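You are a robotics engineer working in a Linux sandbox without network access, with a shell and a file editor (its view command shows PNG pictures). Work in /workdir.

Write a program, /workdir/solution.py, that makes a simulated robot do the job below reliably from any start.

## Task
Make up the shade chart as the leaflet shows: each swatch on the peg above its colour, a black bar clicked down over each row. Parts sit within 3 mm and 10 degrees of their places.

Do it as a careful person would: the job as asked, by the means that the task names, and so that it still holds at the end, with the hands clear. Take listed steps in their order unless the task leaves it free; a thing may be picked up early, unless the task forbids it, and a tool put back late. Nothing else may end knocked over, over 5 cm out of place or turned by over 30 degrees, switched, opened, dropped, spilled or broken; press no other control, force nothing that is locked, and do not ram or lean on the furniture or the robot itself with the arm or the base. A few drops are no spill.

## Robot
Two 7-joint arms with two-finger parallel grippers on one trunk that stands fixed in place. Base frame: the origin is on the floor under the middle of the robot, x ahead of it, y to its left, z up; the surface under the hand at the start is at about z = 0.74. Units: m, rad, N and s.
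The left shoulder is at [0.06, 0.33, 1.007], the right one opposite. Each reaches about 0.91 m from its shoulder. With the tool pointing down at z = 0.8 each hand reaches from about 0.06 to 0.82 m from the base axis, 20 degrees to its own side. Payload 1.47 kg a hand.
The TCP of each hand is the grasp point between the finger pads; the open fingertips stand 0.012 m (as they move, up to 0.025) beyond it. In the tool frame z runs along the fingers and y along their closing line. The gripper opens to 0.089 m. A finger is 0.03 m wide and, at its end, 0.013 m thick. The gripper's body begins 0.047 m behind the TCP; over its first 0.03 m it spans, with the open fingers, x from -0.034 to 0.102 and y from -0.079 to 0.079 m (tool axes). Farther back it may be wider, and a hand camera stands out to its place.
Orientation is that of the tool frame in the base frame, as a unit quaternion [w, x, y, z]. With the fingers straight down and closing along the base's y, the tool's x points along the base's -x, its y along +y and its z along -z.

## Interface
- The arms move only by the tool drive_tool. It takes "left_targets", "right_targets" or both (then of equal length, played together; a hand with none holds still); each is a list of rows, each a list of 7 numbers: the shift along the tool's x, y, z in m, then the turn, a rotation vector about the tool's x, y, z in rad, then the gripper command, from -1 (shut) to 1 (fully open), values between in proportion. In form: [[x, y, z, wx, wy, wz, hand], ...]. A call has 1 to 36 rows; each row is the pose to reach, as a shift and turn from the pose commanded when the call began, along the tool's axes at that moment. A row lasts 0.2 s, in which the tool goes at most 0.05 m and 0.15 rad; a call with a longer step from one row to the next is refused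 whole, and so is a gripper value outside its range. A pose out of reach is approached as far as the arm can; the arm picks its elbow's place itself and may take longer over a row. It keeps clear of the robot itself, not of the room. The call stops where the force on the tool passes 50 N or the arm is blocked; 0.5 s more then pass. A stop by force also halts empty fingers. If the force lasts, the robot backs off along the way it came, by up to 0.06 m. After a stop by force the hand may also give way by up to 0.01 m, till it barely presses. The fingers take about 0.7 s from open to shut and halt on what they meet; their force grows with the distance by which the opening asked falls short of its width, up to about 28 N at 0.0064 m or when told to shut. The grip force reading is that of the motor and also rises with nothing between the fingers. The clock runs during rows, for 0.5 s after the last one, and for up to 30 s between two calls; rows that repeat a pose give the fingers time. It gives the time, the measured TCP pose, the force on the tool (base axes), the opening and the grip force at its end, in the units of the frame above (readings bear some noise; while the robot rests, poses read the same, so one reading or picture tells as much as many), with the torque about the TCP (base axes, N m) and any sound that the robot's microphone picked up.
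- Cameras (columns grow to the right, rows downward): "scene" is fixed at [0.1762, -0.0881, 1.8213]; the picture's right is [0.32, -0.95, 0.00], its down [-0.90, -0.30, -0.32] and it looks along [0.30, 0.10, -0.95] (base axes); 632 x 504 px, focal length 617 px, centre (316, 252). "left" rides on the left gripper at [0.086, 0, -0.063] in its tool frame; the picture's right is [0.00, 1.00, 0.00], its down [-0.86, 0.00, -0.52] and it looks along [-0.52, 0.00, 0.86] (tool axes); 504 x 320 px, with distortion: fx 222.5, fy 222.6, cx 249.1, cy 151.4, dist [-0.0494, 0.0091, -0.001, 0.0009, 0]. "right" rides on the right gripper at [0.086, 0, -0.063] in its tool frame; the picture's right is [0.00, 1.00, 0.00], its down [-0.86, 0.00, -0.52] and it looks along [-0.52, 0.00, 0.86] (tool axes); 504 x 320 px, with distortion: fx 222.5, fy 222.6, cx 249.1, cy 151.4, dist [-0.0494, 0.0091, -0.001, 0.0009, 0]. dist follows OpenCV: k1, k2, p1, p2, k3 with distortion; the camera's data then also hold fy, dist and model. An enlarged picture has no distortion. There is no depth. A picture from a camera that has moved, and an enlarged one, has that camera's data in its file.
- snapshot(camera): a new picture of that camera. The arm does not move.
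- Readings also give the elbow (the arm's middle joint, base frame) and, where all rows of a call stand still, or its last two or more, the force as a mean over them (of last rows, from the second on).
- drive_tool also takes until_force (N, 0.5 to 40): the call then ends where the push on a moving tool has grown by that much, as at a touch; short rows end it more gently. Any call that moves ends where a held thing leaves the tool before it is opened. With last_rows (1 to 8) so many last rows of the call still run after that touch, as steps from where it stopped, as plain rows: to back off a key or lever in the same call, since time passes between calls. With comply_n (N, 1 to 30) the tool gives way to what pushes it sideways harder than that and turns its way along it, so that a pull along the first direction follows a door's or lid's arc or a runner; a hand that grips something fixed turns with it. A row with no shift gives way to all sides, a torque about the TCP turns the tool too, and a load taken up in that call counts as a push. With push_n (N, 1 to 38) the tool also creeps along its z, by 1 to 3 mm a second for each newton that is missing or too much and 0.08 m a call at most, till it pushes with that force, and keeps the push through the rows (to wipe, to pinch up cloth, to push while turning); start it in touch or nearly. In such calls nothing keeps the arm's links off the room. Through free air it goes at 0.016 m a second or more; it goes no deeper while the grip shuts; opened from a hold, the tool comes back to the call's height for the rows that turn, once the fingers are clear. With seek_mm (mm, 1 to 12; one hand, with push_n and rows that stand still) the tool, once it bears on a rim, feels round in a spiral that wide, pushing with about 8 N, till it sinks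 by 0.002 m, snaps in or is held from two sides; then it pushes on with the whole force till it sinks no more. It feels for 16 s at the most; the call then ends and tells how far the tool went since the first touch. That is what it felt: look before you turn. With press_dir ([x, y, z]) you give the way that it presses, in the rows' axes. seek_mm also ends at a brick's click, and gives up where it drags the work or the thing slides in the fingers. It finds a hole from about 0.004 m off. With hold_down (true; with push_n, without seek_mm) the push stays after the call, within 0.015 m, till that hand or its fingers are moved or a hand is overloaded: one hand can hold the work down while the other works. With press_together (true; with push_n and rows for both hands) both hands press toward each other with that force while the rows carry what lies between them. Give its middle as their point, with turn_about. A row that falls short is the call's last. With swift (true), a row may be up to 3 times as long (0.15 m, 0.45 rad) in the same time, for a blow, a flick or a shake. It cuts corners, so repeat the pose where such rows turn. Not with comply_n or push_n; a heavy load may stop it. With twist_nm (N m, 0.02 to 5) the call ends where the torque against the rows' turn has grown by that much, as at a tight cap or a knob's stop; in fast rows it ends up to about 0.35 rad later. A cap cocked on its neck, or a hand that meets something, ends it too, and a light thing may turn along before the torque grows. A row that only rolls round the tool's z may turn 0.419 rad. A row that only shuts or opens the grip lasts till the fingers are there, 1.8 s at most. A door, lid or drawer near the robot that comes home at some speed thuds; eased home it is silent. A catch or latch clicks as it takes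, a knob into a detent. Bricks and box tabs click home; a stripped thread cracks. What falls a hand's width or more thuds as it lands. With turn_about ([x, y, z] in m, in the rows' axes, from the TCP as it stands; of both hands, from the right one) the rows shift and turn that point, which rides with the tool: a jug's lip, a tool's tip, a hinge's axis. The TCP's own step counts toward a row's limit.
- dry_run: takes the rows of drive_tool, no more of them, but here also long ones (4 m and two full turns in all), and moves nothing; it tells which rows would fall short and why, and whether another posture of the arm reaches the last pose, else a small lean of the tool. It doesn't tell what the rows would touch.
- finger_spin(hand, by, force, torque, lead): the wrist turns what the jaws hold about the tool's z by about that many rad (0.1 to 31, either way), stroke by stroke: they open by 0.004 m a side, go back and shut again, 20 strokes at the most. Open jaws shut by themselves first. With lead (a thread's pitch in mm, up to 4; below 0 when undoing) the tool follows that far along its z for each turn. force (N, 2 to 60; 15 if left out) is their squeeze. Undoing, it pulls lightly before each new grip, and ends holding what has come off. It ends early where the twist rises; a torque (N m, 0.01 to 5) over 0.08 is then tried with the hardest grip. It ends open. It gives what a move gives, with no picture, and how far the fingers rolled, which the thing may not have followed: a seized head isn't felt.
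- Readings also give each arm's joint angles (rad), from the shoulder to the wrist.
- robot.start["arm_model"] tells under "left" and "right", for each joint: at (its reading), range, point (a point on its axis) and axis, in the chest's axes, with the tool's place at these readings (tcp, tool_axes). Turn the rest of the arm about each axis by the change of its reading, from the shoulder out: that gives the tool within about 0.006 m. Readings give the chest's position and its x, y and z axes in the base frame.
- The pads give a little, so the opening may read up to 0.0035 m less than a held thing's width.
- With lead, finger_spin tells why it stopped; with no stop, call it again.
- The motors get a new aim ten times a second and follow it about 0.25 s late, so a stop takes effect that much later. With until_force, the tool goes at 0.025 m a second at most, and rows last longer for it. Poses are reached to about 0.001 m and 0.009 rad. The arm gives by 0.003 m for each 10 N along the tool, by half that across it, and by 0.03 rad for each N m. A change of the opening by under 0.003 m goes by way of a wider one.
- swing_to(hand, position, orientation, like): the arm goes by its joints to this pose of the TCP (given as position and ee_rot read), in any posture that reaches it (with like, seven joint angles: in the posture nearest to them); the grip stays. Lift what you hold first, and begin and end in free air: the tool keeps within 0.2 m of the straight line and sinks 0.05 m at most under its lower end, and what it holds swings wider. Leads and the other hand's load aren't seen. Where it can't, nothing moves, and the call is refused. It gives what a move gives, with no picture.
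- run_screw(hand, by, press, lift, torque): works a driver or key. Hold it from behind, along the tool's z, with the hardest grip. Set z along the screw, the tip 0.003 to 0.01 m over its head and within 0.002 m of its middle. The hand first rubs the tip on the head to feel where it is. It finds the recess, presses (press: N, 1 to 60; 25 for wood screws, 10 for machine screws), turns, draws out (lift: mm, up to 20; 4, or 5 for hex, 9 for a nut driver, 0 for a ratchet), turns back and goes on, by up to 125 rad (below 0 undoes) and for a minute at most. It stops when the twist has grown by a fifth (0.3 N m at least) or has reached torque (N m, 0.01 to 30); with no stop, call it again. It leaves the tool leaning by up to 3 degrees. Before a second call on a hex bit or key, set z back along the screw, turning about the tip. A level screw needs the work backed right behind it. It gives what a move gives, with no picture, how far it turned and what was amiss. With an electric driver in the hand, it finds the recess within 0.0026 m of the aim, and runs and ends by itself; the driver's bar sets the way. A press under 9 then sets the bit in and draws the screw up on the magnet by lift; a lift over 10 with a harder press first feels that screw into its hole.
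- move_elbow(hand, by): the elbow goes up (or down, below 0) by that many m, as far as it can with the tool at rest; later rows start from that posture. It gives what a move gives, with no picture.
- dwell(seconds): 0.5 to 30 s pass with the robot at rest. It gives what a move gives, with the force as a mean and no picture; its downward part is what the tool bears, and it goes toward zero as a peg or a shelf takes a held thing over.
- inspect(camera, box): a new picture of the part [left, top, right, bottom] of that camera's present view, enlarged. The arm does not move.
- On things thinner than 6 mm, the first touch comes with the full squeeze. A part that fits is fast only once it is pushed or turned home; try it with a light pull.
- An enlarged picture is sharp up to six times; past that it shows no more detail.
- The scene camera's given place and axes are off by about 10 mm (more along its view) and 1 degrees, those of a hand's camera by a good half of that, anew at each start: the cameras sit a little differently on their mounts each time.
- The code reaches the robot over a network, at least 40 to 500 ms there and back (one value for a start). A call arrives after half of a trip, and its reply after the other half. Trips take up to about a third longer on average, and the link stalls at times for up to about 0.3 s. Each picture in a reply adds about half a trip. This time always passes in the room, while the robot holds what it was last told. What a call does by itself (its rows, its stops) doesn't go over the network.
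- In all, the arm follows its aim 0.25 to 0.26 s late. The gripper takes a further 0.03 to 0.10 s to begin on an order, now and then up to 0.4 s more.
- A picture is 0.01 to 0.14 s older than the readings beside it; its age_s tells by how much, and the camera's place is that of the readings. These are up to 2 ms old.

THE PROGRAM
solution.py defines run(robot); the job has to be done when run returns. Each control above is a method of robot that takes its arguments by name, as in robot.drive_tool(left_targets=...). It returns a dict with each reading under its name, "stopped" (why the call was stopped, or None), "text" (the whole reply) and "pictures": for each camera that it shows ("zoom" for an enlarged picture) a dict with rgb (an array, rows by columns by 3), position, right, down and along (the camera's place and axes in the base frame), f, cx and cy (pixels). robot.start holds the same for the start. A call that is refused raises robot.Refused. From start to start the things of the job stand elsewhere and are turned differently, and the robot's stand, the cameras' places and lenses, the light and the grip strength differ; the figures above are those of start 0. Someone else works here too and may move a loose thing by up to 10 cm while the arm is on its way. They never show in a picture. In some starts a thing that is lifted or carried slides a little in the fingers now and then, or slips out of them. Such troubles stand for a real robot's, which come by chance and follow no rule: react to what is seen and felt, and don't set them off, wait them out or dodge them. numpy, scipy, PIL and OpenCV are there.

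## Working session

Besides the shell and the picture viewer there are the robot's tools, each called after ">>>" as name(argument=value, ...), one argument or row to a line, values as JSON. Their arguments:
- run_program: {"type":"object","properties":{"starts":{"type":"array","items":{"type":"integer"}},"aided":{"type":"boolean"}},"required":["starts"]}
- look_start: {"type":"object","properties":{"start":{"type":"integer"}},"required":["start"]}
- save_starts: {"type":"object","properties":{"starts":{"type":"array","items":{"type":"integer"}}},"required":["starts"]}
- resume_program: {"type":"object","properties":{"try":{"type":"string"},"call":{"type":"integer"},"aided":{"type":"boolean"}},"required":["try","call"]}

Start 0 reads:
time: 0.0
left_position: [0.3891, 0.2506, 1.0738]
left_ee_rot: [0.0, 0.0, 1.0, 0.0]
left_contact_force: [-0.4, 0.2, 0.6]
left_wrist_torque: [-0.03, 0.0, 0.01]
left_opening: 0.089
left_gripper_force: 0.1
left_joint angles: [0.354, -0.478, -0.091, 2.187, -0.042, 1.431, -2.862]
left_elbow: [-0.0207, 0.364, 1.2916]
right_position: [0.4322, -0.1655, 1.0426]
right_ee_rot: [0.0, 0.0, 1.0, 0.0]
right_contact_force: [0.2, -0.9, -0.6]
right_wrist_torque: [0.01, 0.02, -0.01]
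right_opening: 0.089
right_gripper_force: 0.0
right_joint angles: [1.443, -0.407, -0.862, 2.068, -0.312, 1.358, -2.449]
right_elbow: [0.0875, -0.4181, 1.2909]
chest position: [0.0, -0.0001, 1.0069]
chest axes: [[1.0, -0.0002, 0.0], [0.0002, 1.0, 0.0], [0.0, 0.0, 1.0]]
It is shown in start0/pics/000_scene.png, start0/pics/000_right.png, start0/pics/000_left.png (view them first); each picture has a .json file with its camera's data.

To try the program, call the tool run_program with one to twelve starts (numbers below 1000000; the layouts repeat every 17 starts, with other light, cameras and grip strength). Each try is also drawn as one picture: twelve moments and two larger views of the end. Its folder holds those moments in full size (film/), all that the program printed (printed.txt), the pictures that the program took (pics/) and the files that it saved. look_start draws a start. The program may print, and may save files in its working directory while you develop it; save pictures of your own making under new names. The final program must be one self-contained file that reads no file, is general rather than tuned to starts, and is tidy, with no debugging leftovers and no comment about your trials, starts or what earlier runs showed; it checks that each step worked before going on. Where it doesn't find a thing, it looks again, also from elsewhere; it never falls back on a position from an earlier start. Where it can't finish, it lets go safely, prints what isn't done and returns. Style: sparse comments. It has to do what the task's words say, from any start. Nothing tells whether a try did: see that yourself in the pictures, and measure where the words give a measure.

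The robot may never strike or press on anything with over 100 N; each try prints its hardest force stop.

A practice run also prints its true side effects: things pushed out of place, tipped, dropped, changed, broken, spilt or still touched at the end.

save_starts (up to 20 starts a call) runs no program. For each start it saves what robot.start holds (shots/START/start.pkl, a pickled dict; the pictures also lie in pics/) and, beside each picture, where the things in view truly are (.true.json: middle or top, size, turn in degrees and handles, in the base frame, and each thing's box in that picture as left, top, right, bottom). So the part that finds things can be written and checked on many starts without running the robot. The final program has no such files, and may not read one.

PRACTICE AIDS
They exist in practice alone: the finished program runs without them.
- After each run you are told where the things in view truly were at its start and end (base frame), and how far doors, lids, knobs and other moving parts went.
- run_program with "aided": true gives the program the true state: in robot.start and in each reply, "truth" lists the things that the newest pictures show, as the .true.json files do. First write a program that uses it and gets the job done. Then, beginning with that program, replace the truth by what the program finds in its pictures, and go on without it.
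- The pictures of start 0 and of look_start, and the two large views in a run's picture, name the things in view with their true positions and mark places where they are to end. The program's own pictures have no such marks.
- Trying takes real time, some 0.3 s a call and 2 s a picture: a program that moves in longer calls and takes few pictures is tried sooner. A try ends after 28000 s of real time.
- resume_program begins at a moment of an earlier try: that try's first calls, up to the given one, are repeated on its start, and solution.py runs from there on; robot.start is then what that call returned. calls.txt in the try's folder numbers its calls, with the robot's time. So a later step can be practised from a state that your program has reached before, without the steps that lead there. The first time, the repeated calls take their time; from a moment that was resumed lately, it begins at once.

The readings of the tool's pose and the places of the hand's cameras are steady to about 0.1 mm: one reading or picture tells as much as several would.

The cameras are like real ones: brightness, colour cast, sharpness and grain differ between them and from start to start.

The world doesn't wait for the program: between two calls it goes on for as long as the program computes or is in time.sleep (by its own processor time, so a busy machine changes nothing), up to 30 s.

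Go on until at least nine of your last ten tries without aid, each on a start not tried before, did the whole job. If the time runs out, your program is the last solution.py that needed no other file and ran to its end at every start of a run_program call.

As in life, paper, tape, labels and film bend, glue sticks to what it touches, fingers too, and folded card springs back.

```bash
cd /workdir; ls -laR . | head -50; cat start0/pics/*.json; nproc; free -g; python3 -V
```

```text
.:
total 16
drwxr-xr-x  4 agent agent 4096 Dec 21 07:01 .
drwxr-xr-x 22 root  root  4096 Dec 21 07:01 ..
drwxr-xr-x  2 agent agent 4096 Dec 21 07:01 pics
drwxr-xr-x  3 agent agent 4096 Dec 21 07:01 start0

./pics:
total 8
drwxr-xr-x 2 agent agent 4096 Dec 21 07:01 .
drwxr-xr-x 4 agent agent 4096 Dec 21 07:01 ..

./start0:
total 12
drwxr-xr-x 3 agent agent 4096 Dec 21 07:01 .
drwxr-xr-x 4 agent agent 4096 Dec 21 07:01 ..
drwxr-xr-x 2 agent agent 4096 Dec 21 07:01 pics

./start0/pics:
total 920
drwxr-xr-x 2 agent agent   4096 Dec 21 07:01 .
drwxr-xr-x 3 agent agent   4096 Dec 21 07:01 ..
-rw-r--r-- 1 agent agent    273 Jan  1  1970 000_left.json
-rw-r--r-- 1 agent agent 227210 Jan  1  1970 000_left.png
-rw-r--r-- 1 agent agent    274 Jan  1  1970 000_right.json
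-rw-r--r-- 1 agent agent 231860 Jan  1  1970 000_right.png
-rw-r--r-- 1 agent agent    192 Jan  1  1970 000_scene.json
-rw-r--r-- 1 agent agent 456585 Jan  1  1970 000_scene.png
{"position": [0.3028, 0.2499, 1.1366], "right": [0.0002, 1.0, 0.0005], "down": [0.8557, -0.0004, 0.5174], "along": [0.5174, 0.0004, -0.8557], "f": 222.5, "cx": 249.1, "cy": 151.4, "fy": 222.6, "dist": [-0.0494, 0.0091, -0.001, 0.0009, 0], "model": "radial", "age_s": 0.025}{"position": [0.3451, -0.1646, 1.1052], "right": [0.0001, 1.0, 0.0002], "down": [0.8556, -0.0002, 0.5176], "along": [0.5176, 0.0001, -0.8556], "f": 222.5, "cx": 249.1, "cy": 151.4, "fy": 222.6, "dist": [-0.0494, 0.0091, -0.001, 0.0009, 0], "model": "radial", "age_s": 0.039}{"position": [0.1762, -0.0881, 1.8213], "right": [0.3151, -0.949, 0.0], "down": [-0.9, -0.2988, -0.3174], "along": [0.3012, 0.1, -0.9483], "f": 617.1, "cx": 316.0, "cy": 252.0, "age_s": 0.113}2
               total        used        free      shared  buff/cache   available
Mem:               3           0           3           0           0           3
Swap:              0           0           0
Python 3.13.15
```

View /workdir/start0/pics/000_scene.png

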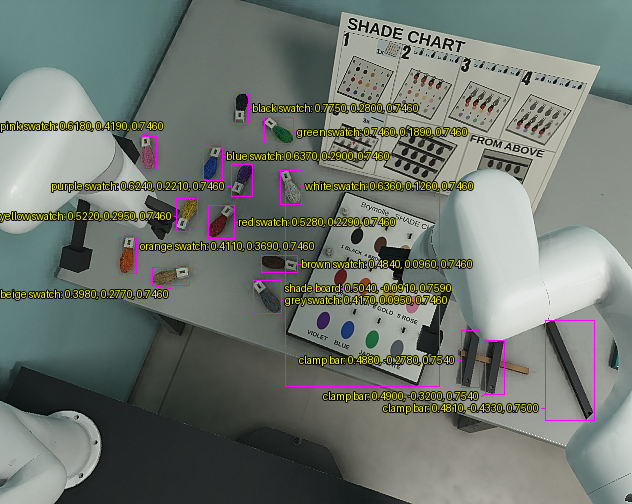

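View /workdir/start0/pics/000_right.png

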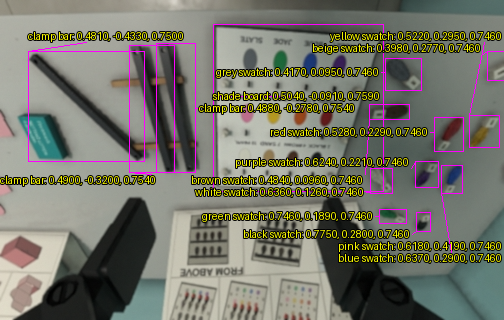

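View /workdir/start0/pics/000_left.png

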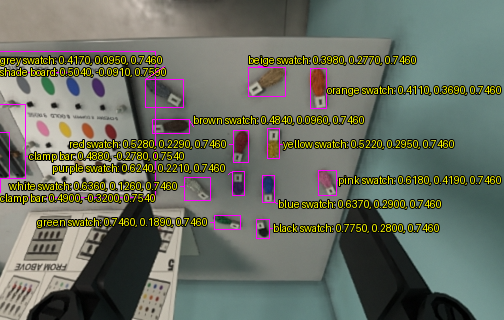

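>>> save_starts(
  starts=[0,1,2,3,4,5,6,7,8,9,10,11,12,13,14,15,16],
)

```text
shots/0: start.pkl, pics/000_scene.true.json, pics/000_right.true.json, pics/000_left.true.json
shots/1: start.pkl, pics/000_scene.true.json, pics/000_right.true.json, pics/000_left.true.json
shots/2: start.pkl, pics/000_scene.true.json, pics/000_right.true.json, pics/000_left.true.json
shots/3: start.pkl, pics/000_scene.true.json, pics/000_right.true.json, pics/000_left.true.json
shots/4: start.pkl, pics/000_scene.true.json, pics/000_right.true.json, pics/000_left.true.json
shots/5: start.pkl, pics/000_scene.true.json, pics/000_right.true.json, pics/000_left.true.json
shots/6: start.pkl, pics/000_scene.true.json, pics/000_right.true.json, pics/000_left.true.json
shots/7: start.pkl, pics/000_scene.true.json, pics/000_right.true.json, pics/000_left.true.json
shots/8: start.pkl, pics/000_scene.true.json, pics/000_right.true.json, pics/000_left.true.json
shots/9: start.pkl, pics/000_scene.true.json, pics/000_right.true.json, pics/000_left.true.json
shots/10: start.pkl, pics/000_scene.true.json, pics/000_right.true.json, pics/000_left.true.json
shots/11: start.pkl, pics/000_scene.true.json, pics/000_right.true.json, pics/000_left.true.json
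shots/12: start.pkl, pics/000_scene.true.json, pics/000_right.true.json, pics/000_left.true.json
shots/13: start.pkl, pics/000_scene.true.json, pics/000_right.true.json, pics/000_left.true.json
shots/14: start.pkl, pics/000_scene.true.json, pics/000_right.true.json, pics/000_left.true.json
shots/15: start.pkl, pics/000_scene.true.json, pics/000_right.true.json, pics/000_left.true.json
shots/16: start.pkl, pics/000_scene.true.json, pics/000_right.true.json, pics/000_left.true.json
```

>>> look_start(
  start=1,
)

```text
time: 0.0
left_position: [0.3846, 0.2571, 1.0891]
left_ee_rot: [0.0, 0.0, 1.0, 0.0]
left_contact_force: [0.1, 0.4, 0.3]
left_wrist_torque: [0.04, -0.05, -0.01]
left_opening: 0.0886
left_gripper_force: 0.1
left_joint angles: [0.775, -0.546, -0.403, 2.147, -0.206, 1.506, -2.704]
left_elbow: [-0.0052, 0.4235, 1.2798]
right_position: [0.4302, -0.1706, 1.0194]
right_ee_rot: [0.0, 0.0, 1.0, 0.0]
right_contact_force: [0.9, -0.3, -0.2]
right_wrist_torque: [-0.04, 0.04, -0.01]
right_opening: 0.089
right_gripper_force: 0.1
right_joint angles: [1.44, -0.426, -0.88, 2.14, -0.337, 1.299, -2.442]
right_elbow: [0.0879, -0.4224, 1.2882]
chest position: [0.0001, -0.0, 1.007]
chest axes: [[1.0, -0.0002, 0.0], [0.0002, 1.0, 0.0], [0.0, 0.0, 1.0]]
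pictures: runs/002_start1/pics/000_scene.png, runs/002_start1/pics/000_right.png, runs/002_start1/pics/000_left.png
```

```bash
cd /workdir; cat shots/0/pics/000_scene.true.json; echo; python3 -c "
import pickle
d=pickle.load(open('shots/0/start.pkl','rb'))
for k,v in d.items():
    if k=='pictures':
        for c,p in v.items(): print(c,{a:(b if a!='rgb' else b.shape) for a,b in p.items()})
    else: print(k,v)
"; pip list 2>/dev/null
```

```text
{"time_s": 0.0, "things": [{"name": "shade board", "centre": [0.504, -0.091, 0.759], "size": [0.248, 0.298, 0.038], "yaw": -93.0, "tilt": 0, "foot_top_z": [0.74, 0.777], "box": [285, 191, 439, 386]}, {"name": "black swatch", "centre": [0.775, 0.28, 0.746], "size": [0.026, 0.066, 0.012], "yaw": 105.0, "tilt": 0, "foot_top_z": [0.74, 0.752], "box": [235, 93, 248, 123]}, {"name": "brown swatch", "centre": [0.484, 0.096, 0.746], "size": [0.026, 0.066, 0.012], "yaw": -176.0, "tilt": 0, "foot_top_z": [0.74, 0.752], "box": [261, 255, 297, 272]}, {"name": "beige swatch", "centre": [0.398, 0.277, 0.746], "size": [0.026, 0.066, 0.012], "yaw": -148.0, "tilt": 0, "foot_top_z": [0.74, 0.752], "box": [152, 267, 189, 285]}, {"name": "white swatch", "centre": [0.636, 0.126, 0.746], "size": [0.026, 0.066, 0.012], "yaw": -50.0, "tilt": 0, "foot_top_z": [0.74, 0.752], "box": [280, 170, 301, 204]}, {"name": "red swatch", "centre": [0.528, 0.229, 0.746], "size": [0.026, 0.066, 0.012], "yaw": -104.0, "tilt": 0, "foot_top_z": [0.74, 0.752], "box": [208, 205, 234, 238]}, {"name": "orange swatch", "centre": [0.411, 0.369, 0.746], "size": [0.026, 0.066, 0.012], "yaw": -77.0, "tilt": 0, "foot_top_z": [0.74, 0.752], "box": [119, 237, 136, 273]}, {"name": "yellow swatch", "centre": [0.522, 0.295, 0.746], "size": [0.026, 0.066, 0.012], "yaw": 91.0, "tilt":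 0, "foot_top_z": [0.74, 0.752], "box": [176, 198, 197, 231]}, {"name": "pink swatch", "centre": [0.618, 0.419, 0.746], "size": [0.026, 0.066, 0.012], "yaw": -61.0, "tilt": 0, "foot_top_z": [0.74, 0.752], "box": [141, 136, 156, 169]}, {"name": "purple swatch", "centre": [0.624, 0.221, 0.746], "size": [0.026, 0.066, 0.012], "yaw": 88.0, "tilt": 0, "foot_top_z": [0.74, 0.752], "box": [231, 164, 252, 196]}, {"name": "blue swatch", "centre": [0.637, 0.29, 0.746], "size": [0.026, 0.066, 0.012], "yaw": -88.0, "tilt": 0, "foot_top_z": [0.74, 0.752], "box": [203, 147, 222, 180]}, {"name": "green swatch", "centre": [0.746, 0.189, 0.746], "size": [0.026, 0.066, 0.012], "yaw": -23.0, "tilt": 0, "foot_top_z": [0.74, 0.752], "box": [264, 117, 293, 143]}, {"name": "grey swatch", "centre": [0.417, 0.095, 0.746], "size": [0.026, 0.066, 0.012], "yaw": -34.0, "tilt": 0, "foot_top_z": [0.74, 0.752], "box": [253, 280, 281, 313]}, {"name": "clamp bar", "centre": [0.488, -0.278, 0.754], "size": [0.23, 0.014, 0.009], "yaw": 3.0, "tilt": 0, "foot_top_z": [0.75, 0.759], "box": [461, 330, 479, 387]}, {"name": "clamp bar", "centre": [0.49, -0.32, 0.754], "size": [0.23, 0.014, 0.009], "yaw": 3.0, "tilt": 0, "foot_top_z": [0.75, 0.759], "box": [485, 340, 504, 394]}, {"name": "clamp bar", "centre": [0.481, -0.433, 0.75], "size": [0.23, 0.014, 0.009], "yaw": -144.0, "tilt": 5, "foot_top_z": [0.74, 0.76], "box": [545, 320, 594, 420]}]}
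stopped None
text time: 0.0
left_position: [0.3891, 0.2506, 1.0738]
left_ee_rot: [0.0, 0.0, 1.0, 0.0]
left_contact_force: [-0.4, 0.2, 0.6]
left_wrist_torque: [-0.03, 0.0, 0.01]
left_opening: 0.089
left_gripper_force: 0.1
left_joint angles: [0.354, -0.478, -0.091, 2.187, -0.042, 1.431, -2.862]
left_elbow: [-0.0207, 0.364, 1.2916]
right_position: [0.4322, -0.1655, 1.0426]
right_ee_rot: [0.0, 0.0, 1.0, 0.0]
right_contact_force: [0.2, -0.9, -0.6]
right_wrist_torque: [0.01, 0.02, -0.01]
right_opening: 0.089
right_gripper_force: 0.0
right_joint angles: [1.443, -0.407, -0.862, 2.068, -0.312, 1.358, -2.449]
right_elbow: [0.0875, -0.4181, 1.2909]
chest position: [0.0, -0.0001, 1.0069]
chest axes: [[1.0, -0.0002, 0.0], [0.0002, 1.0, 0.0], [0.0, 0.0, 1.0]]
time 0.0
left_position [0.3891, 0.2506, 1.0738]
left_ee_rot [0.0, 0.0, 1.0, 0.0]
left_contact_force [-0.4, 0.2, 0.6]
left_wrist_torque [-0.03, 0.0, 0.01]
left_opening 0.089
left_gripper_force 0.1
left_joint angles [0.354, -0.478, -0.091, 2.187, -0.042, 1.431, -2.862]
left_elbow [-0.0207, 0.364, 1.2916]
right_position [0.4322, -0.1655, 1.0426]
right_ee_rot [0.0, 0.0, 1.0, 0.0]
right_contact_force [0.2, -0.9, -0.6]
right_wrist_torque [0.01, 0.02, -0.01]
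right_opening 0.089
right_gripper_force 0.0
right_joint angles [1.443, -0.407, -0.862, 2.068, -0.312, 1.358, -2.449]
right_elbow [0.0875, -0.4181, 1.2909]
chest position [0.0, -0.0001, 1.0069]
chest axes [[1.0, -0.0002, 0.0], [0.0002, 1.0, 0.0], [0.0, 0.0, 1.0]]
scene {'position': array([ 0.1762, -0.0881,  1.8213]), 'right': array([ 0.3151, -0.949 ,  0.    ]), 'down': array([-0.9   , -0.2988, -0.3174]), 'along': array([ 0.3012,  0.1   , -0.9483]), 'f': 617.1, 'cx': 316.0, 'cy': 252.0, 'age_s': 0.113, 'rgb': (504, 632, 3)}
right {'position': array([ 0.3451, -0.1646,  1.1052]), 'right': array([1.e-04, 1.e+00, 2.e-04]), 'down': array([ 8.556e-01, -2.000e-04,  5.176e-01]), 'along': array([ 5.176e-01,  1.000e-04, -8.556e-01]), 'f': 222.5, 'cx': 249.1, 'cy': 151.4, 'fy': 222.6, 'dist': array([-0.0494,  0.0091, -0.001 ,  0.0009,  0.    ]), 'model': 'radial', 'age_s': 0.039, 'rgb': (320, 504, 3)}
left {'position': array([0.3028, 0.2499, 1.1366]), 'right': array([2.e-04, 1.e+00, 5.e-04]), 'down': array([ 8.557e-01, -4.000e-04,  5.174e-01]), 'along': array([ 5.174e-01,  4.000e-04, -8.557e-01]), 'f': 222.5, 'cx': 249.1, 'cy': 151.4, 'fy': 222.6, 'dist': array([-0.0494,  0.0091, -0.001 ,  0.0009,  0.    ]), 'model': 'radial', 'age_s': 0.025, 'rgb': (320, 504, 3)}
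arm_model {'left': {'at': [0.35413, -0.47805, -0.09023, 2.18602, -0.04189, 1.43204, -2.86217], 'range': [[-3.05433, 3.05433], [-2.02458, 2.05949], [-3.05433, 3.05433], [-0.05236, 3.15905], [-3.05433, 3.05433], [-1.65806, 3.10669], [-3.05433, 3.05433]], 'point': [[0.06, 0.33, 0.0], [0.06, 0.33, 0.0], [-0.0664, 0.3767, 0.2602], [-0.0212, 0.3651, 0.2842], [0.316, 0.2716, 0.3135], [0.316, 0.2716, 0.3135], [0.389, 0.2506, 0.2165]], 'axis': [[0.0, 0.0, -1.0], [0.3467, 0.938, 0.0], [0.4315, -0.1595, -0.8879], [0.2702, 0.9619, -0.0415], [-0.9519, 0.2733, 0.1384], [0.276, 0.9612, 0.0], [0.0, 0.0, 1.0]], 'slides': [False, False, False, False, False, False, False], 'tcp': [0.389, 0.2506, 0.0667], 'tool_axes': [[-1.0, 0.0002, 0.0], [0.0002, 1.0, 0.0], [0.0, 0.0, -1.0]]}, 'right': {'at': [1.44321, -0.40684, -0.86167, 2.06769, -0.31241, 1.35787, -2.4494], 'range': [[-3.05433, 3.05433], [-2.02458, 2.05949], [-3.05433, 3.05433], [-0.05236, 3.15905], [-3.05433, 3.05433], [-1.65806, 3.10669], [-3.05433, 3.05433]], 'point': [[0.06, -0.33, 0.0], [0.06, -0.33, 0.0], [0.0452, -0.445, 0.2691], [0.0888, -0.4189, 0.2826], [0.3737, -0.2137, 0.2823], [0.3737, -0.2137, 0.2823], [0.4323, -0.1653, 0.1853]], 'axis': [[0.0, 0.0, 1.0], [-0.9919, 0.1273, 0.0], [-0.0504, -0.3925, 0.9184], [-0.5571, 0.7742, 0.3003], [0.7527, 0.6236, -0.2113], [-0.638, 0.77, -0.0001], [0.0001, -0.0002, -1.0]], 'slides': [False, False, False, False, False, False, False], 'tcp': [0.4323, -0.1653, 0.0355], 'tool_axes': [[-1.0, 0.0002, -0.0001], [0.0002, 1.0, -0.0002], [0.0001, -0.0002, -1.0]]}}
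```

View /workdir/runs/002_start1/pics/000_scene.png

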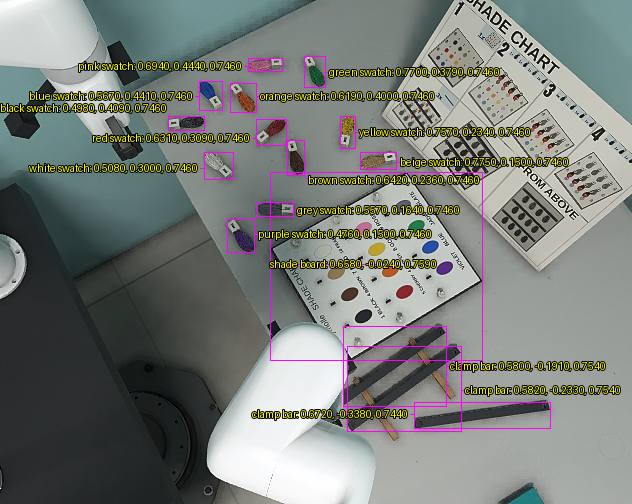

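View /workdir/shots/0/pics/000_scene.png

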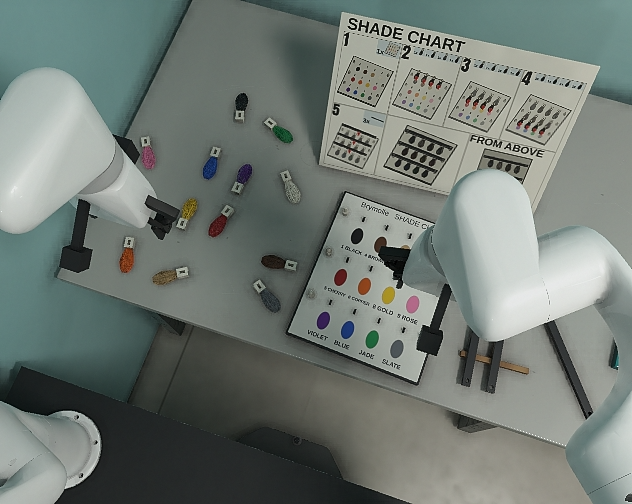

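```bash
cd /workdir; mkdir -p view; python3 -c "
from PIL import Image
for n,ss in enumerate([range(0,6),range(6,12),range(12,17)]):
    M=Image.new('RGB',(632*3,504*2))
    for i,s in enumerate(ss):
        M.paste(Image.open(f'shots/{s}/pics/000_scene.png'),((i%3)*632,(i//3)*504))
    M.save(f'view/scenes{n}.png')
import json
for s in range(17):
    T={}
    bars=[]
    for c in ['scene','left','right']:
        for t in json.load(open(f'shots/{s}/pics/000_{c}.true.json'))['things']:
            if t['name']=='clamp bar':
                if t['centre'] not in [b['centre'] for b in bars]: bars.append(t)
            else: T[t['name']]=t
    sw=[t for n,t in T.items() if 'swatch' in n]
    import numpy as np
    C=np.array([t['centre'] for t in sw])
    print(s,'board',T['shade board']['centre'],T['shade board']['yaw'],'nsw',len(sw),C.min(0),C.max(0),set(t['tilt'] for t in sw))
    print('    ',[(b['centre'],b['yaw'],b['tilt']) for b in bars],[n for n in T if 'swatch' not in n])
"
```

```text
0 board [0.504, -0.091, 0.759] -93.0 nsw 12 [0.398 0.095 0.746] [0.775 0.419 0.746] {0}
     [([0.488, -0.278, 0.754], 3.0, 0), ([0.49, -0.32, 0.754], 3.0, 0), ([0.481, -0.433, 0.75], -144.0, 5)] ['shade board']
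1 board [0.658, -0.024, 0.759] 90.0 nsw 12 [0.476 0.15  0.746] [0.775 0.444 0.746] {0}
     [([0.58, -0.191, 0.754], 4.0, 0), ([0.582, -0.233, 0.754], 4.0, 0), ([0.672, -0.338, 0.744], -23.0, 0)] ['shade board']
2 board [0.581, -0.05, 0.759] -89.0 nsw 12 [0.415 0.12  0.746] [0.79  0.439 0.746] {0}
     [([0.593, -0.308, 0.754], 177.0, 0), ([0.597, -0.259, 0.754], -5.0, 0), ([0.631, -0.396, 0.744], 4.0, 0)] ['shade board']
3 board [0.512, 0.005, 0.759] -96.0 nsw 12 [0.386 0.193 0.746] [0.717 0.5   0.746] {0}
     [([0.53, -0.168, 0.754], 0.0, 0), ([0.53, -0.21, 0.754], 0.0, 0), ([0.531, -0.308, 0.751], 40.0, 4)] ['shade board']
4 board [0.63, -0.08, 0.759] -90.0 nsw 12 [0.466 0.054 0.746] [0.845 0.41  0.746] {0}
     [([0.636, -0.257, 0.754], 10.0, 0), ([0.678, -0.435, 0.744], 177.0, 0), ([0.594, -0.381, 0.744], -179.0, 0)] ['shade board']
5 board [0.564, -0.075, 0.759] 96.0 nsw 12 [0.395 0.116 0.746] [0.771 0.422 0.746] {0}
     [([0.505, -0.406, 0.744], -169.0, 0), ([0.588, -0.305, 0.754], 4.0, 0), ([0.591, -0.347, 0.754], 4.0, 0)] ['shade board']
6 board [0.57, 0.0, 0.759] -89.0 nsw 12 [ 0.358 -0.003  0.746] [0.789 0.448 0.746] {0}
     [([0.562, -0.205, 0.754], 176.0, 0), ([0.602, -0.257, 0.754], 4.0, 0), ([0.514, -0.384, 0.744], -18.0, 0)] ['shade board']
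7 board [0.52, 0.0, 0.759] -86.0 nsw 12 [0.319 0.183 0.746] [0.74  0.468 0.746] {0}
     [([0.456, -0.338, 0.744], -149.0, 0), ([0.463, -0.223, 0.754], 180.0, 0), ([0.48, -0.252, 0.754], 0.0, 0)] ['shade board']
8 board [0.726, -0.091, 0.759] -90.0 nsw 12 [0.532 0.082 0.746] [0.923 0.409 0.746] {0}
     [([0.733, -0.265, 0.754], 2.0, 0), ([0.713, -0.44, 0.744], -165.0, 0), ([0.736, -0.349, 0.754], 2.0, 0)] ['shade board']
9 board [0.659, -0.097, 0.759] -91.0 nsw 12 [0.547 0.077 0.746] [0.917 0.374 0.746] {0}
     [([0.713, -0.267, 0.754], -1.0, 0), ([0.712, -0.308, 0.754], -1.0, 0), ([0.639, -0.408, 0.744], -33.0, 0)] ['shade board']
10 board [0.63, -0.03, 0.759] -90.0 nsw 12 [0.451 0.146 0.746] [0.916 0.438 0.746] {0}
     [([0.718, -0.176, 0.744], 0.0, 0), ([0.669, -0.271, 0.754], 0.0, 0), ([0.665, -0.346, 0.744], -179.0, 0)] ['shade board']
11 board [0.601, -0.105, 0.759] -92.0 nsw 12 [0.461 0.097 0.746] [0.846 0.425 0.746] {0}
     [([0.549, -0.461, 0.744], 176.0, 0), ([0.664, -0.314, 0.754], 174.0, 0), ([0.528, -0.393, 0.744], 0.0, 0)] ['shade board']
12 board [0.518, -0.092, 0.759] -91.0 nsw 12 [0.361 0.072 0.746] [0.743 0.373 0.746] {0}
     [([0.471, -0.274, 0.754], 5.0, 0), ([0.475, -0.316, 0.754], 5.0, 0), ([0.693, -0.421, 0.744], 30.0, 0)] ['shade board']
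13 board [0.626, -0.087, 0.759] -93.0 nsw 12 [0.493 0.105 0.746] [0.912 0.375 0.746] {0}
     [([0.751, -0.305, 0.751], 178.0, 3), ([0.597, -0.425, 0.744], 17.0, 0), ([0.628, -0.347, 0.754], 3.0, 0)] ['shade board']
14 board [0.418, -0.085, 0.759] -90.0 nsw 12 [0.212 0.094 0.746] [0.693 0.389 0.746] {0}
     [([0.458, -0.266, 0.754], -8.0, 5), ([0.3, -0.42, 0.744], 10.0, 0), ([0.316, -0.313, 0.754], 1.0, 5)] ['shade board']
15 board [0.554, -0.097, 0.759] -89.0 nsw 12 [0.384 0.082 0.746] [0.763 0.402 0.746] {0}
     [([0.634, -0.437, 0.744], 1.0, 0), ([0.535, -0.308, 0.754], -6.0, 0), ([0.532, -0.375, 0.751], -173.0, 3)] ['shade board']
16 board [0.48, -0.08, 0.759] -90.0 nsw 12 [0.318 0.114 0.746] [0.694 0.395 0.746] {0}
     [([0.481, -0.381, 0.744], -180.0, 0), ([0.54, -0.437, 0.744], -170.0, 0), ([0.431, -0.267, 0.754], -14.0, 0)] ['shade board']
```

View /workdir/view/scenes0.png

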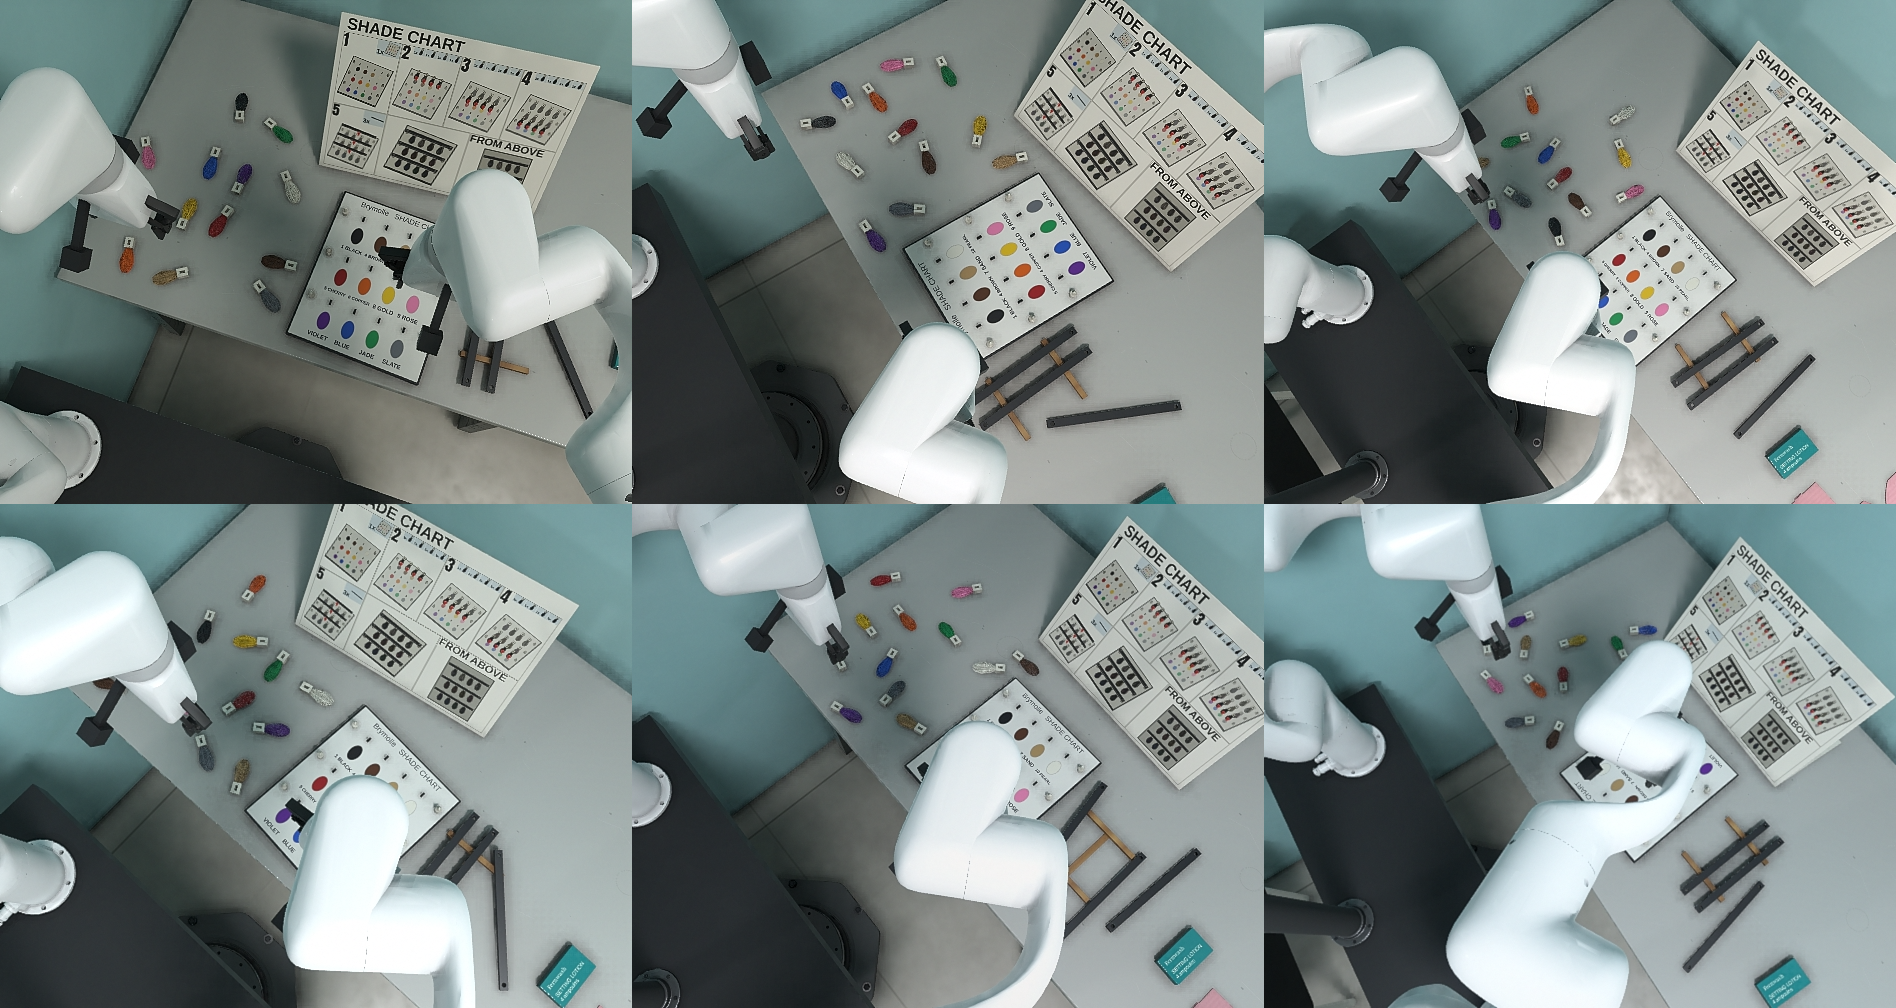

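View /workdir/view/scenes1.png

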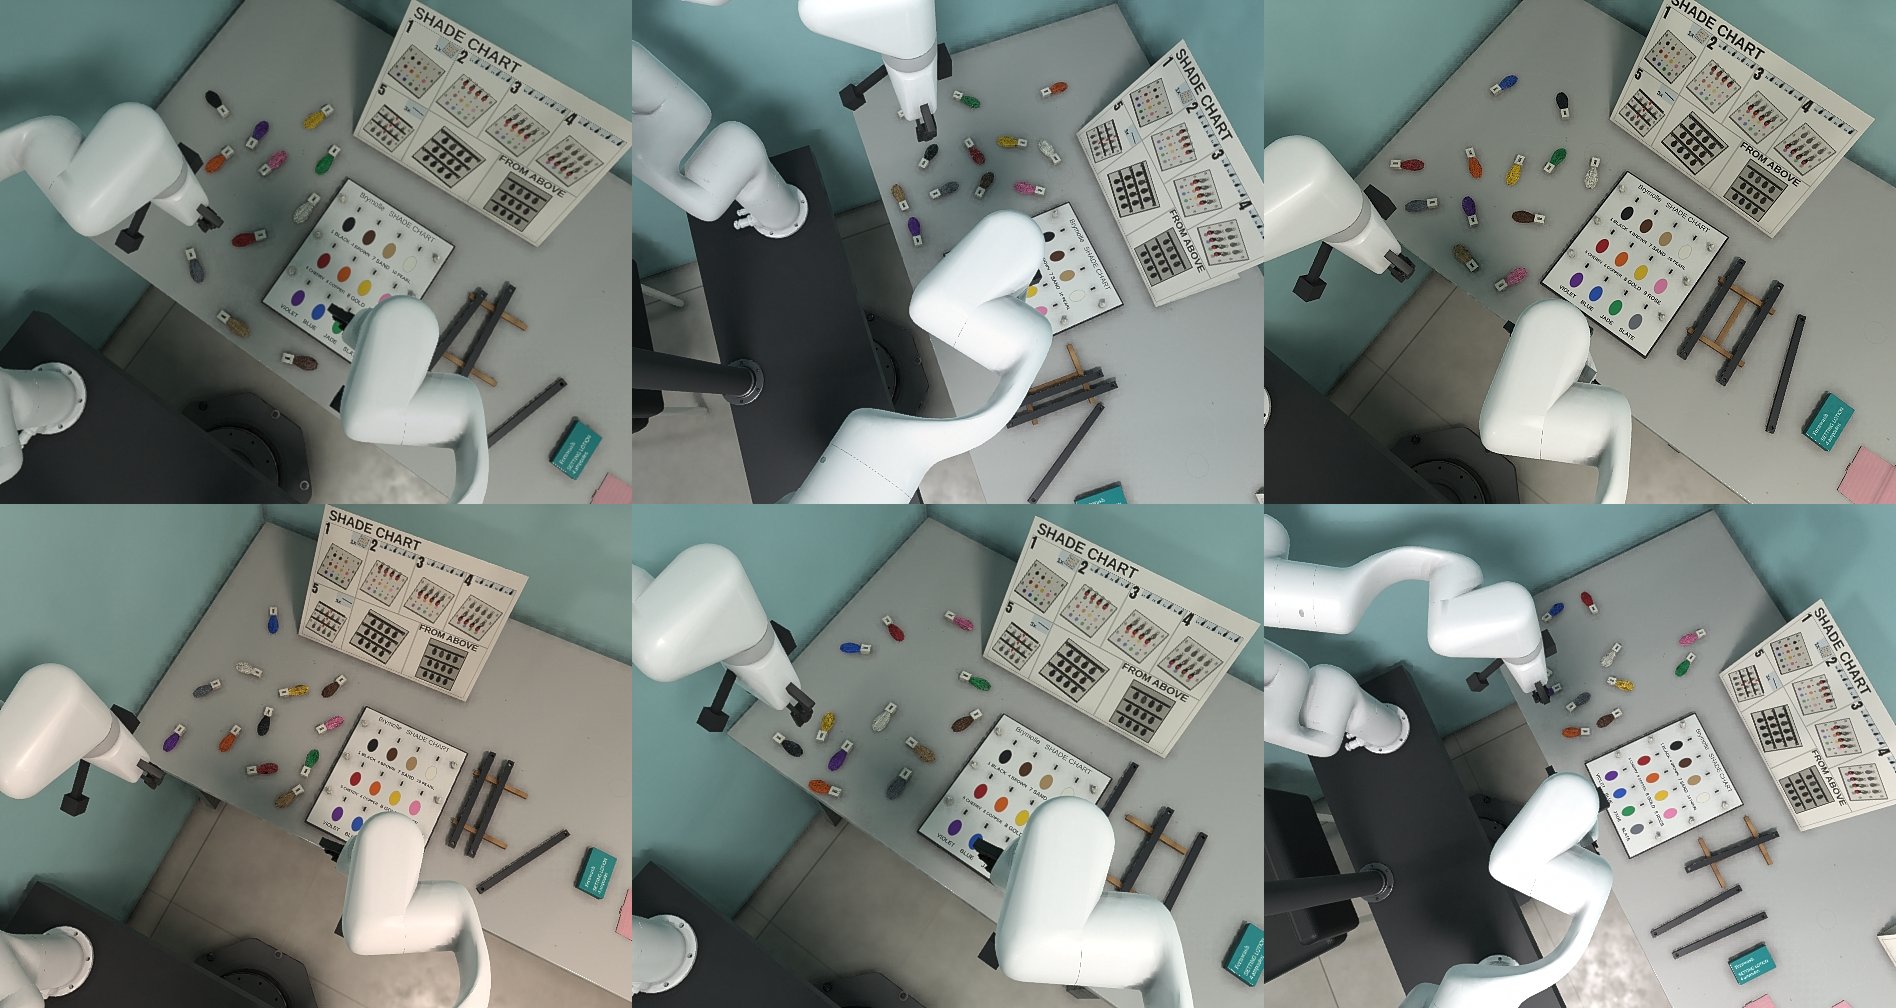

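View /workdir/view/scenes2.png

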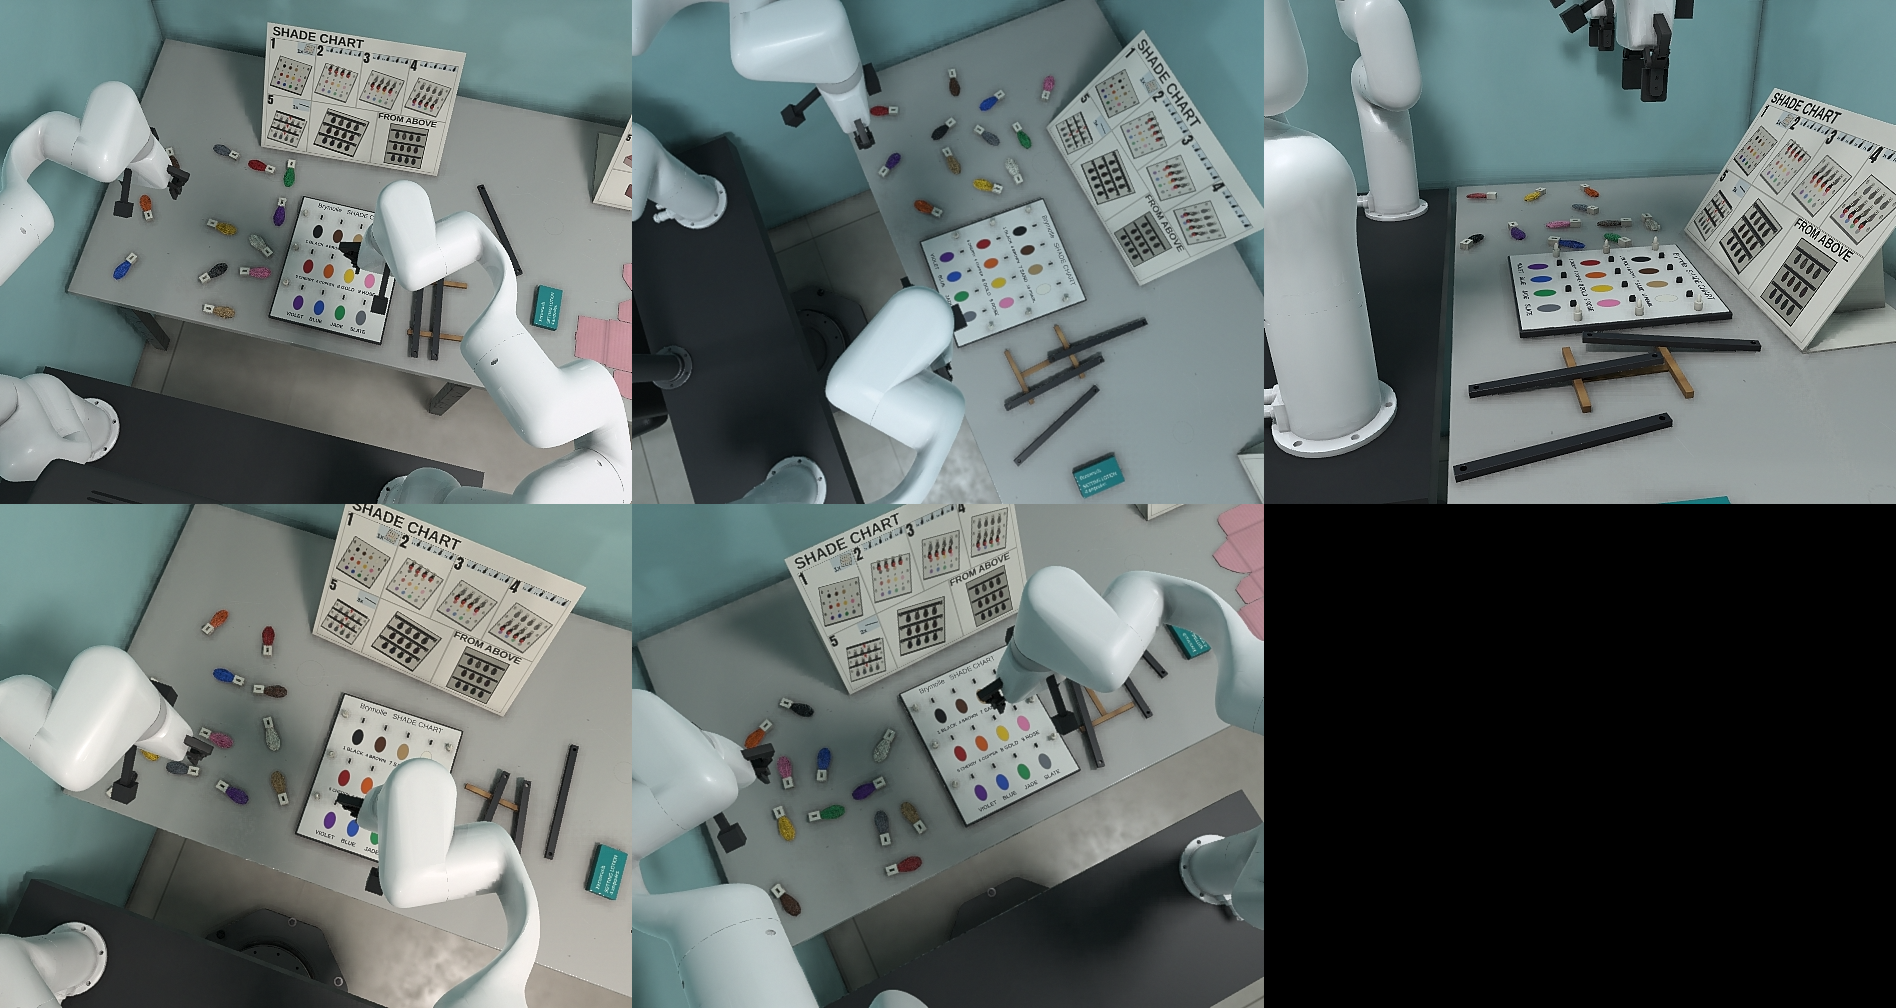

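```bash
cd /workdir; mkdir -p dev; cat > dev/base.py <<'EOF'
import numpy as np, cv2, pickle
from scipy.spatial.transform import Rotation as Rot

def quat_R(q):
    return Rot.from_quat([q[1], q[2], q[3], q[0]]).as_matrix()

DOWN = np.diag([-1.0, 1.0, -1.0])
def tool_R(yaw, pitch=0.0):
    return Rot.from_euler('z', yaw).as_matrix() @ Rot.from_euler('y', -pitch).as_matrix() @ DOWN

class Arm:
    def __init__(self, robot, side):
        self.robot, self.side = robot, side
        self.last = robot.start
        self.p = np.array(robot.start[side + '_position'])
        self.R = quat_R(robot.start[side + '_ee_rot'])
        self.g = 1.0
    def rows(self, p, R, g=None, step=0.045, turn=0.14, hold=0):
        g = self.g if g is None else g
        d = self.R.T @ (np.array(p) - self.p)
        w = Rot.from_matrix(self.R.T @ R).as_rotvec()
        n = int(max(1, np.ceil(np.linalg.norm(d) / step), np.ceil(np.linalg.norm(w) / turn)))
        return [[*(d * k / n), *(w * k / n), g] for k in list(range(1, n + 1)) + [n] * hold]
    def move(self, p, R=None, g=None, step=0.045, turn=0.14, hold=0, **kw):
        R = self.R if R is None else R
        rows = self.rows(p, R, g, step, turn, hold)
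        r = self.robot.drive_tool(**{self.side + '_targets': [[float(x) for x in q] for q in rows]}, **kw)
        self.p, self.R = np.array(p, float), R
        if g is not None: self.g = g
        self.last = r
        print(self.side, 'to', np.round(p, 4), 'got', r[self.side + '_position'], r[self.side + '_ee_rot'], 'F', r[self.side + '_contact_force'], 'open', r[self.side + '_opening'], r['stopped'], 't', r['time'], list(r.get('pictures', {})))
        return r
EOF
cat > dev/e1.py <<'EOF'
def run(robot):
    L, R = Arm(robot, 'left'), Arm(robot, 'right')
    r = R.move([0.45, -0.36, 0.95])
    print(r['text'])
    r = robot.inspect(camera='scene', box=[330, 0, 610, 220]); print(r['text'])
    r = L.move([0.52, -0.09, 0.98], tool_R(0, 0.5))
    r = robot.snapshot(camera='left'); print(r['text'])
    r = robot.inspect(camera='left', box=[100, 0, 400, 220]); print(r['text'], {k: v for k, v in r['pictures']['zoom'].items() if k != 'rgb'}, r['pictures']['zoom']['rgb'].shape)
    r = L.move([0.62, -0.09, 1.0], tool_R(0, 0.4))
    r = robot.inspect(camera='left', box=[60, 0, 250, 150])
    r = robot.inspect(camera='left', box=[250, 0, 440, 150])
    r = robot.inspect(camera='left', box=[60, 100, 250, 250])
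    r = robot.inspect(camera='left', box=[250, 100, 440, 250])
    r = L.move([0.50, -0.09, 0.87], tool_R(0))
    r = robot.snapshot(camera='left')
    r = L.move([0.50, -0.09, 0.81], tool_R(0))
    r = robot.snapshot(camera='left')
    r = robot.inspect(camera='left', box=[170, 60, 330, 180])
    r = L.move([0.528, 0.229, 0.81], tool_R(0))
    r = L.move([0.528, 0.229, 0.78], tool_R(0))
    r = robot.snapshot(camera='left')
    r = robot.inspect(camera='left', box=[170, 120, 330, 260])
    r = L.move([0.528, 0.229, 0.95], tool_R(0))
    r = R.move([0.42, -0.30, 0.80])
    r = robot.snapshot(camera='right')
    r = robot.inspect(camera='right', box=[150, 60, 350, 220])
    r = R.move([0.42, -0.30, 0.95])
EOF
cat dev/base.py dev/e1.py > solution.py
```

```text
(no output)
```

>>> run_program(
  starts=[0],
  aided=true,
)

```text
start 0: the program ran to its end; ended at 20 s after 24 calls; force stops 0; side effects: none; picture: runs/003_start0/film.png
truly, at the start (base frame, m): shade board middle [0.504, -0.091, 0.759], turned -93.0 degrees; black swatch middle [0.775, 0.28, 0.746], turned 105.0 degrees; brown swatch middle [0.484, 0.096, 0.746], turned -176.0 degrees; beige swatch middle [0.398, 0.277, 0.746], turned -148.0 degrees; white swatch middle [0.636, 0.126, 0.746], turned -50.0 degrees; red swatch middle [0.528, 0.229, 0.746], turned -104.0 degrees; orange swatch middle [0.411, 0.369, 0.746], turned -77.0 degrees; yellow swatch middle [0.522, 0.295, 0.746], turned 91.0 degrees; pink swatch middle [0.618, 0.419, 0.746], turned -61.0 degrees; purple swatch middle [0.624, 0.221, 0.746], turned 88.0 degrees; blue swatch middle [0.637, 0.29, 0.746], turned -88.0 degrees; green swatch middle [0.746, 0.189, 0.746], turned -23.0 degrees; grey swatch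 middle [0.417, 0.095, 0.746], turned -34.0 degrees; clamp bar middle [0.488, -0.278, 0.754], turned 3.0 degrees; clamp bar middle [0.49, -0.32, 0.754], turned 3.0 degrees; clamp bar middle [0.481, -0.433, 0.75], turned -144.0 degrees
truly, at the end (base frame, m): shade board middle [0.504, -0.091, 0.759], turned -93.0 degrees; black swatch middle [0.775, 0.28, 0.746], turned 105.0 degrees; brown swatch middle [0.484, 0.096, 0.746], turned -176.0 degrees; beige swatch middle [0.398, 0.277, 0.746], turned -148.0 degrees; white swatch middle [0.636, 0.126, 0.746], turned -50.0 degrees; red swatch middle [0.528, 0.229, 0.746], turned -104.0 degrees; orange swatch middle [0.411, 0.369, 0.746], turned -77.0 degrees; yellow swatch middle [0.522, 0.295, 0.746], turned 91.0 degrees; pink swatch middle [0.618, 0.419, 0.746], turned -61.0 degrees; purple swatch middle [0.624, 0.221, 0.746], turned 88.0 degrees; blue swatch middle [0.637, 0.29, 0.746], turned -88.0 degrees; green swatch middle [0.746, 0.189, 0.746], turned -23.0 degrees; grey swatch middle [0.417, 0.095, 0.746], turned -34.0 degrees; clamp bar middle [0.488, -0.278, 0.754], turned 3.0 degrees; clamp bar middle [0.49, -0.32, 0.754], turned 3.0 degrees; clamp bar middle [0.481, -0.433, 0.75], turned -144.0 degrees
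right to [ 0.45 -0.36  0.95] got [0.4469, -0.3602, 0.9486] [-0.001, 0.0, 1.0, 0.001] F [-0.2, 0.0, -0.3] open 0.089 None t 1.6 []
time: 1.6
left_position: [0.389, 0.2506, 1.0738]
left_ee_rot: [0.0, 0.0, 1.0, 0.0]
left_contact_force: [0.1, 0.5, -0.3]
left_wrist_torque: [0.0, 0.0, -0.02]
left_opening: 0.089
left_gripper_force: 0.0
left_joint angles: [0.354, -0.478, -0.091, 2.187, -0.042, 1.431, -2.862]
left_elbow: [-0.0207, 0.364, 1.2916]
right_position: [0.4469, -0.3602, 0.9486]
right_ee_rot: [-0.001, 0.0, 1.0, 0.001]
right_contact_force: [-0.2, 0.0, -0.3]
right_wrist_torque: [-0.02, 0.04, 0.02]
right_opening: 0.089
right_gripper_force: 0.1
right_joint angles: [1.187, -0.625, -1.101, 2.321, -0.592, 1.204, -2.731]
right_elbow: [0.0447, -0.4887, 1.2566]
right joints allow a turn about the tool's z of: [6.283, -0.698]
chest position: [0.0, -0.0001, 1.0069]
chest axes: [[1.0, 0.0, 0.0], [0.0, 1.0, 0.0], [0.0, 0.0, 1.0]]
2.26 times; it has an f, cx and cy of its own
left to [ 0.52 -0.09  0.98] got [0.5203, -0.0869, 0.9784] [0.245, 0.0, 0.969, 0.001] F [0.4, -1.1, -0.8] open 0.089 None t 4.9 []
taken
1.40 times; it has an f, cx and cy of its own {'position': array([ 0.4143, -0.0878,  0.9929]), 'right': array([-0.0012,  1.    ,  0.0019]), 'down': array([ 0.5065, -0.0011,  0.8623]), 'along': array([ 0.8623,  0.002 , -0.5065]), 'f': 311.3, 'cx': 251.1, 'cy': 220.1, 'age_s': 0.03} (319, 504, 3)
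left to [ 0.62 -0.09  1.  ] got [0.6212, -0.0919, 1.001] [0.199, 0.002, 0.98, 0.0] F [0.9, -0.3, 0.6] open 0.089 None t 6.4 []
left to [ 0.5  -0.09  0.87] got [0.4948, -0.0927, 0.8713] [0.0, 0.001, 1.0, 0.002] F [0.0, -0.7, 0.3] open 0.089 None t 9.0 []
left to [ 0.5  -0.09  0.81] got [0.4966, -0.0922, 0.8122] [0.0, 0.0, 1.0, 0.0] F [-0.7, -0.6, 0.4] open 0.089 None t 10.3 []
left to [0.528 0.229 0.81 ] got [0.5248, 0.2286, 0.8105] [0.0, 0.001, 1.0, -0.001] F [0.1, 0.2, 0.0] open 0.089 None t 13.5 []
left to [0.528 0.229 0.78 ] got [0.5245, 0.2293, 0.7802] [0.0, 0.0, 1.0, -0.001] F [0.9, -0.4, -0.6] open 0.089 None t 15.0 []
left to [0.528 0.229 0.95 ] got [0.5261, 0.2278, 0.9497] [0.001, 0.0, 1.0, -0.001] F [0.4, 0.7, 0.9] open 0.089 None t 16.6 []
right to [ 0.42 -0.3   0.8 ] got [0.4163, -0.2996, 0.7992] [-0.002, 0.001, 1.0, -0.001] F [-0.5, -0.1, -0.7] open 0.089 None t 18.0 []
right to [ 0.42 -0.3   0.95] got [0.4179, -0.2991, 0.9483] [0.002, 0.0, 1.0, 0.0] F [0.5, 0.6, -0.5] open 0.089 None t 19.6 []
```

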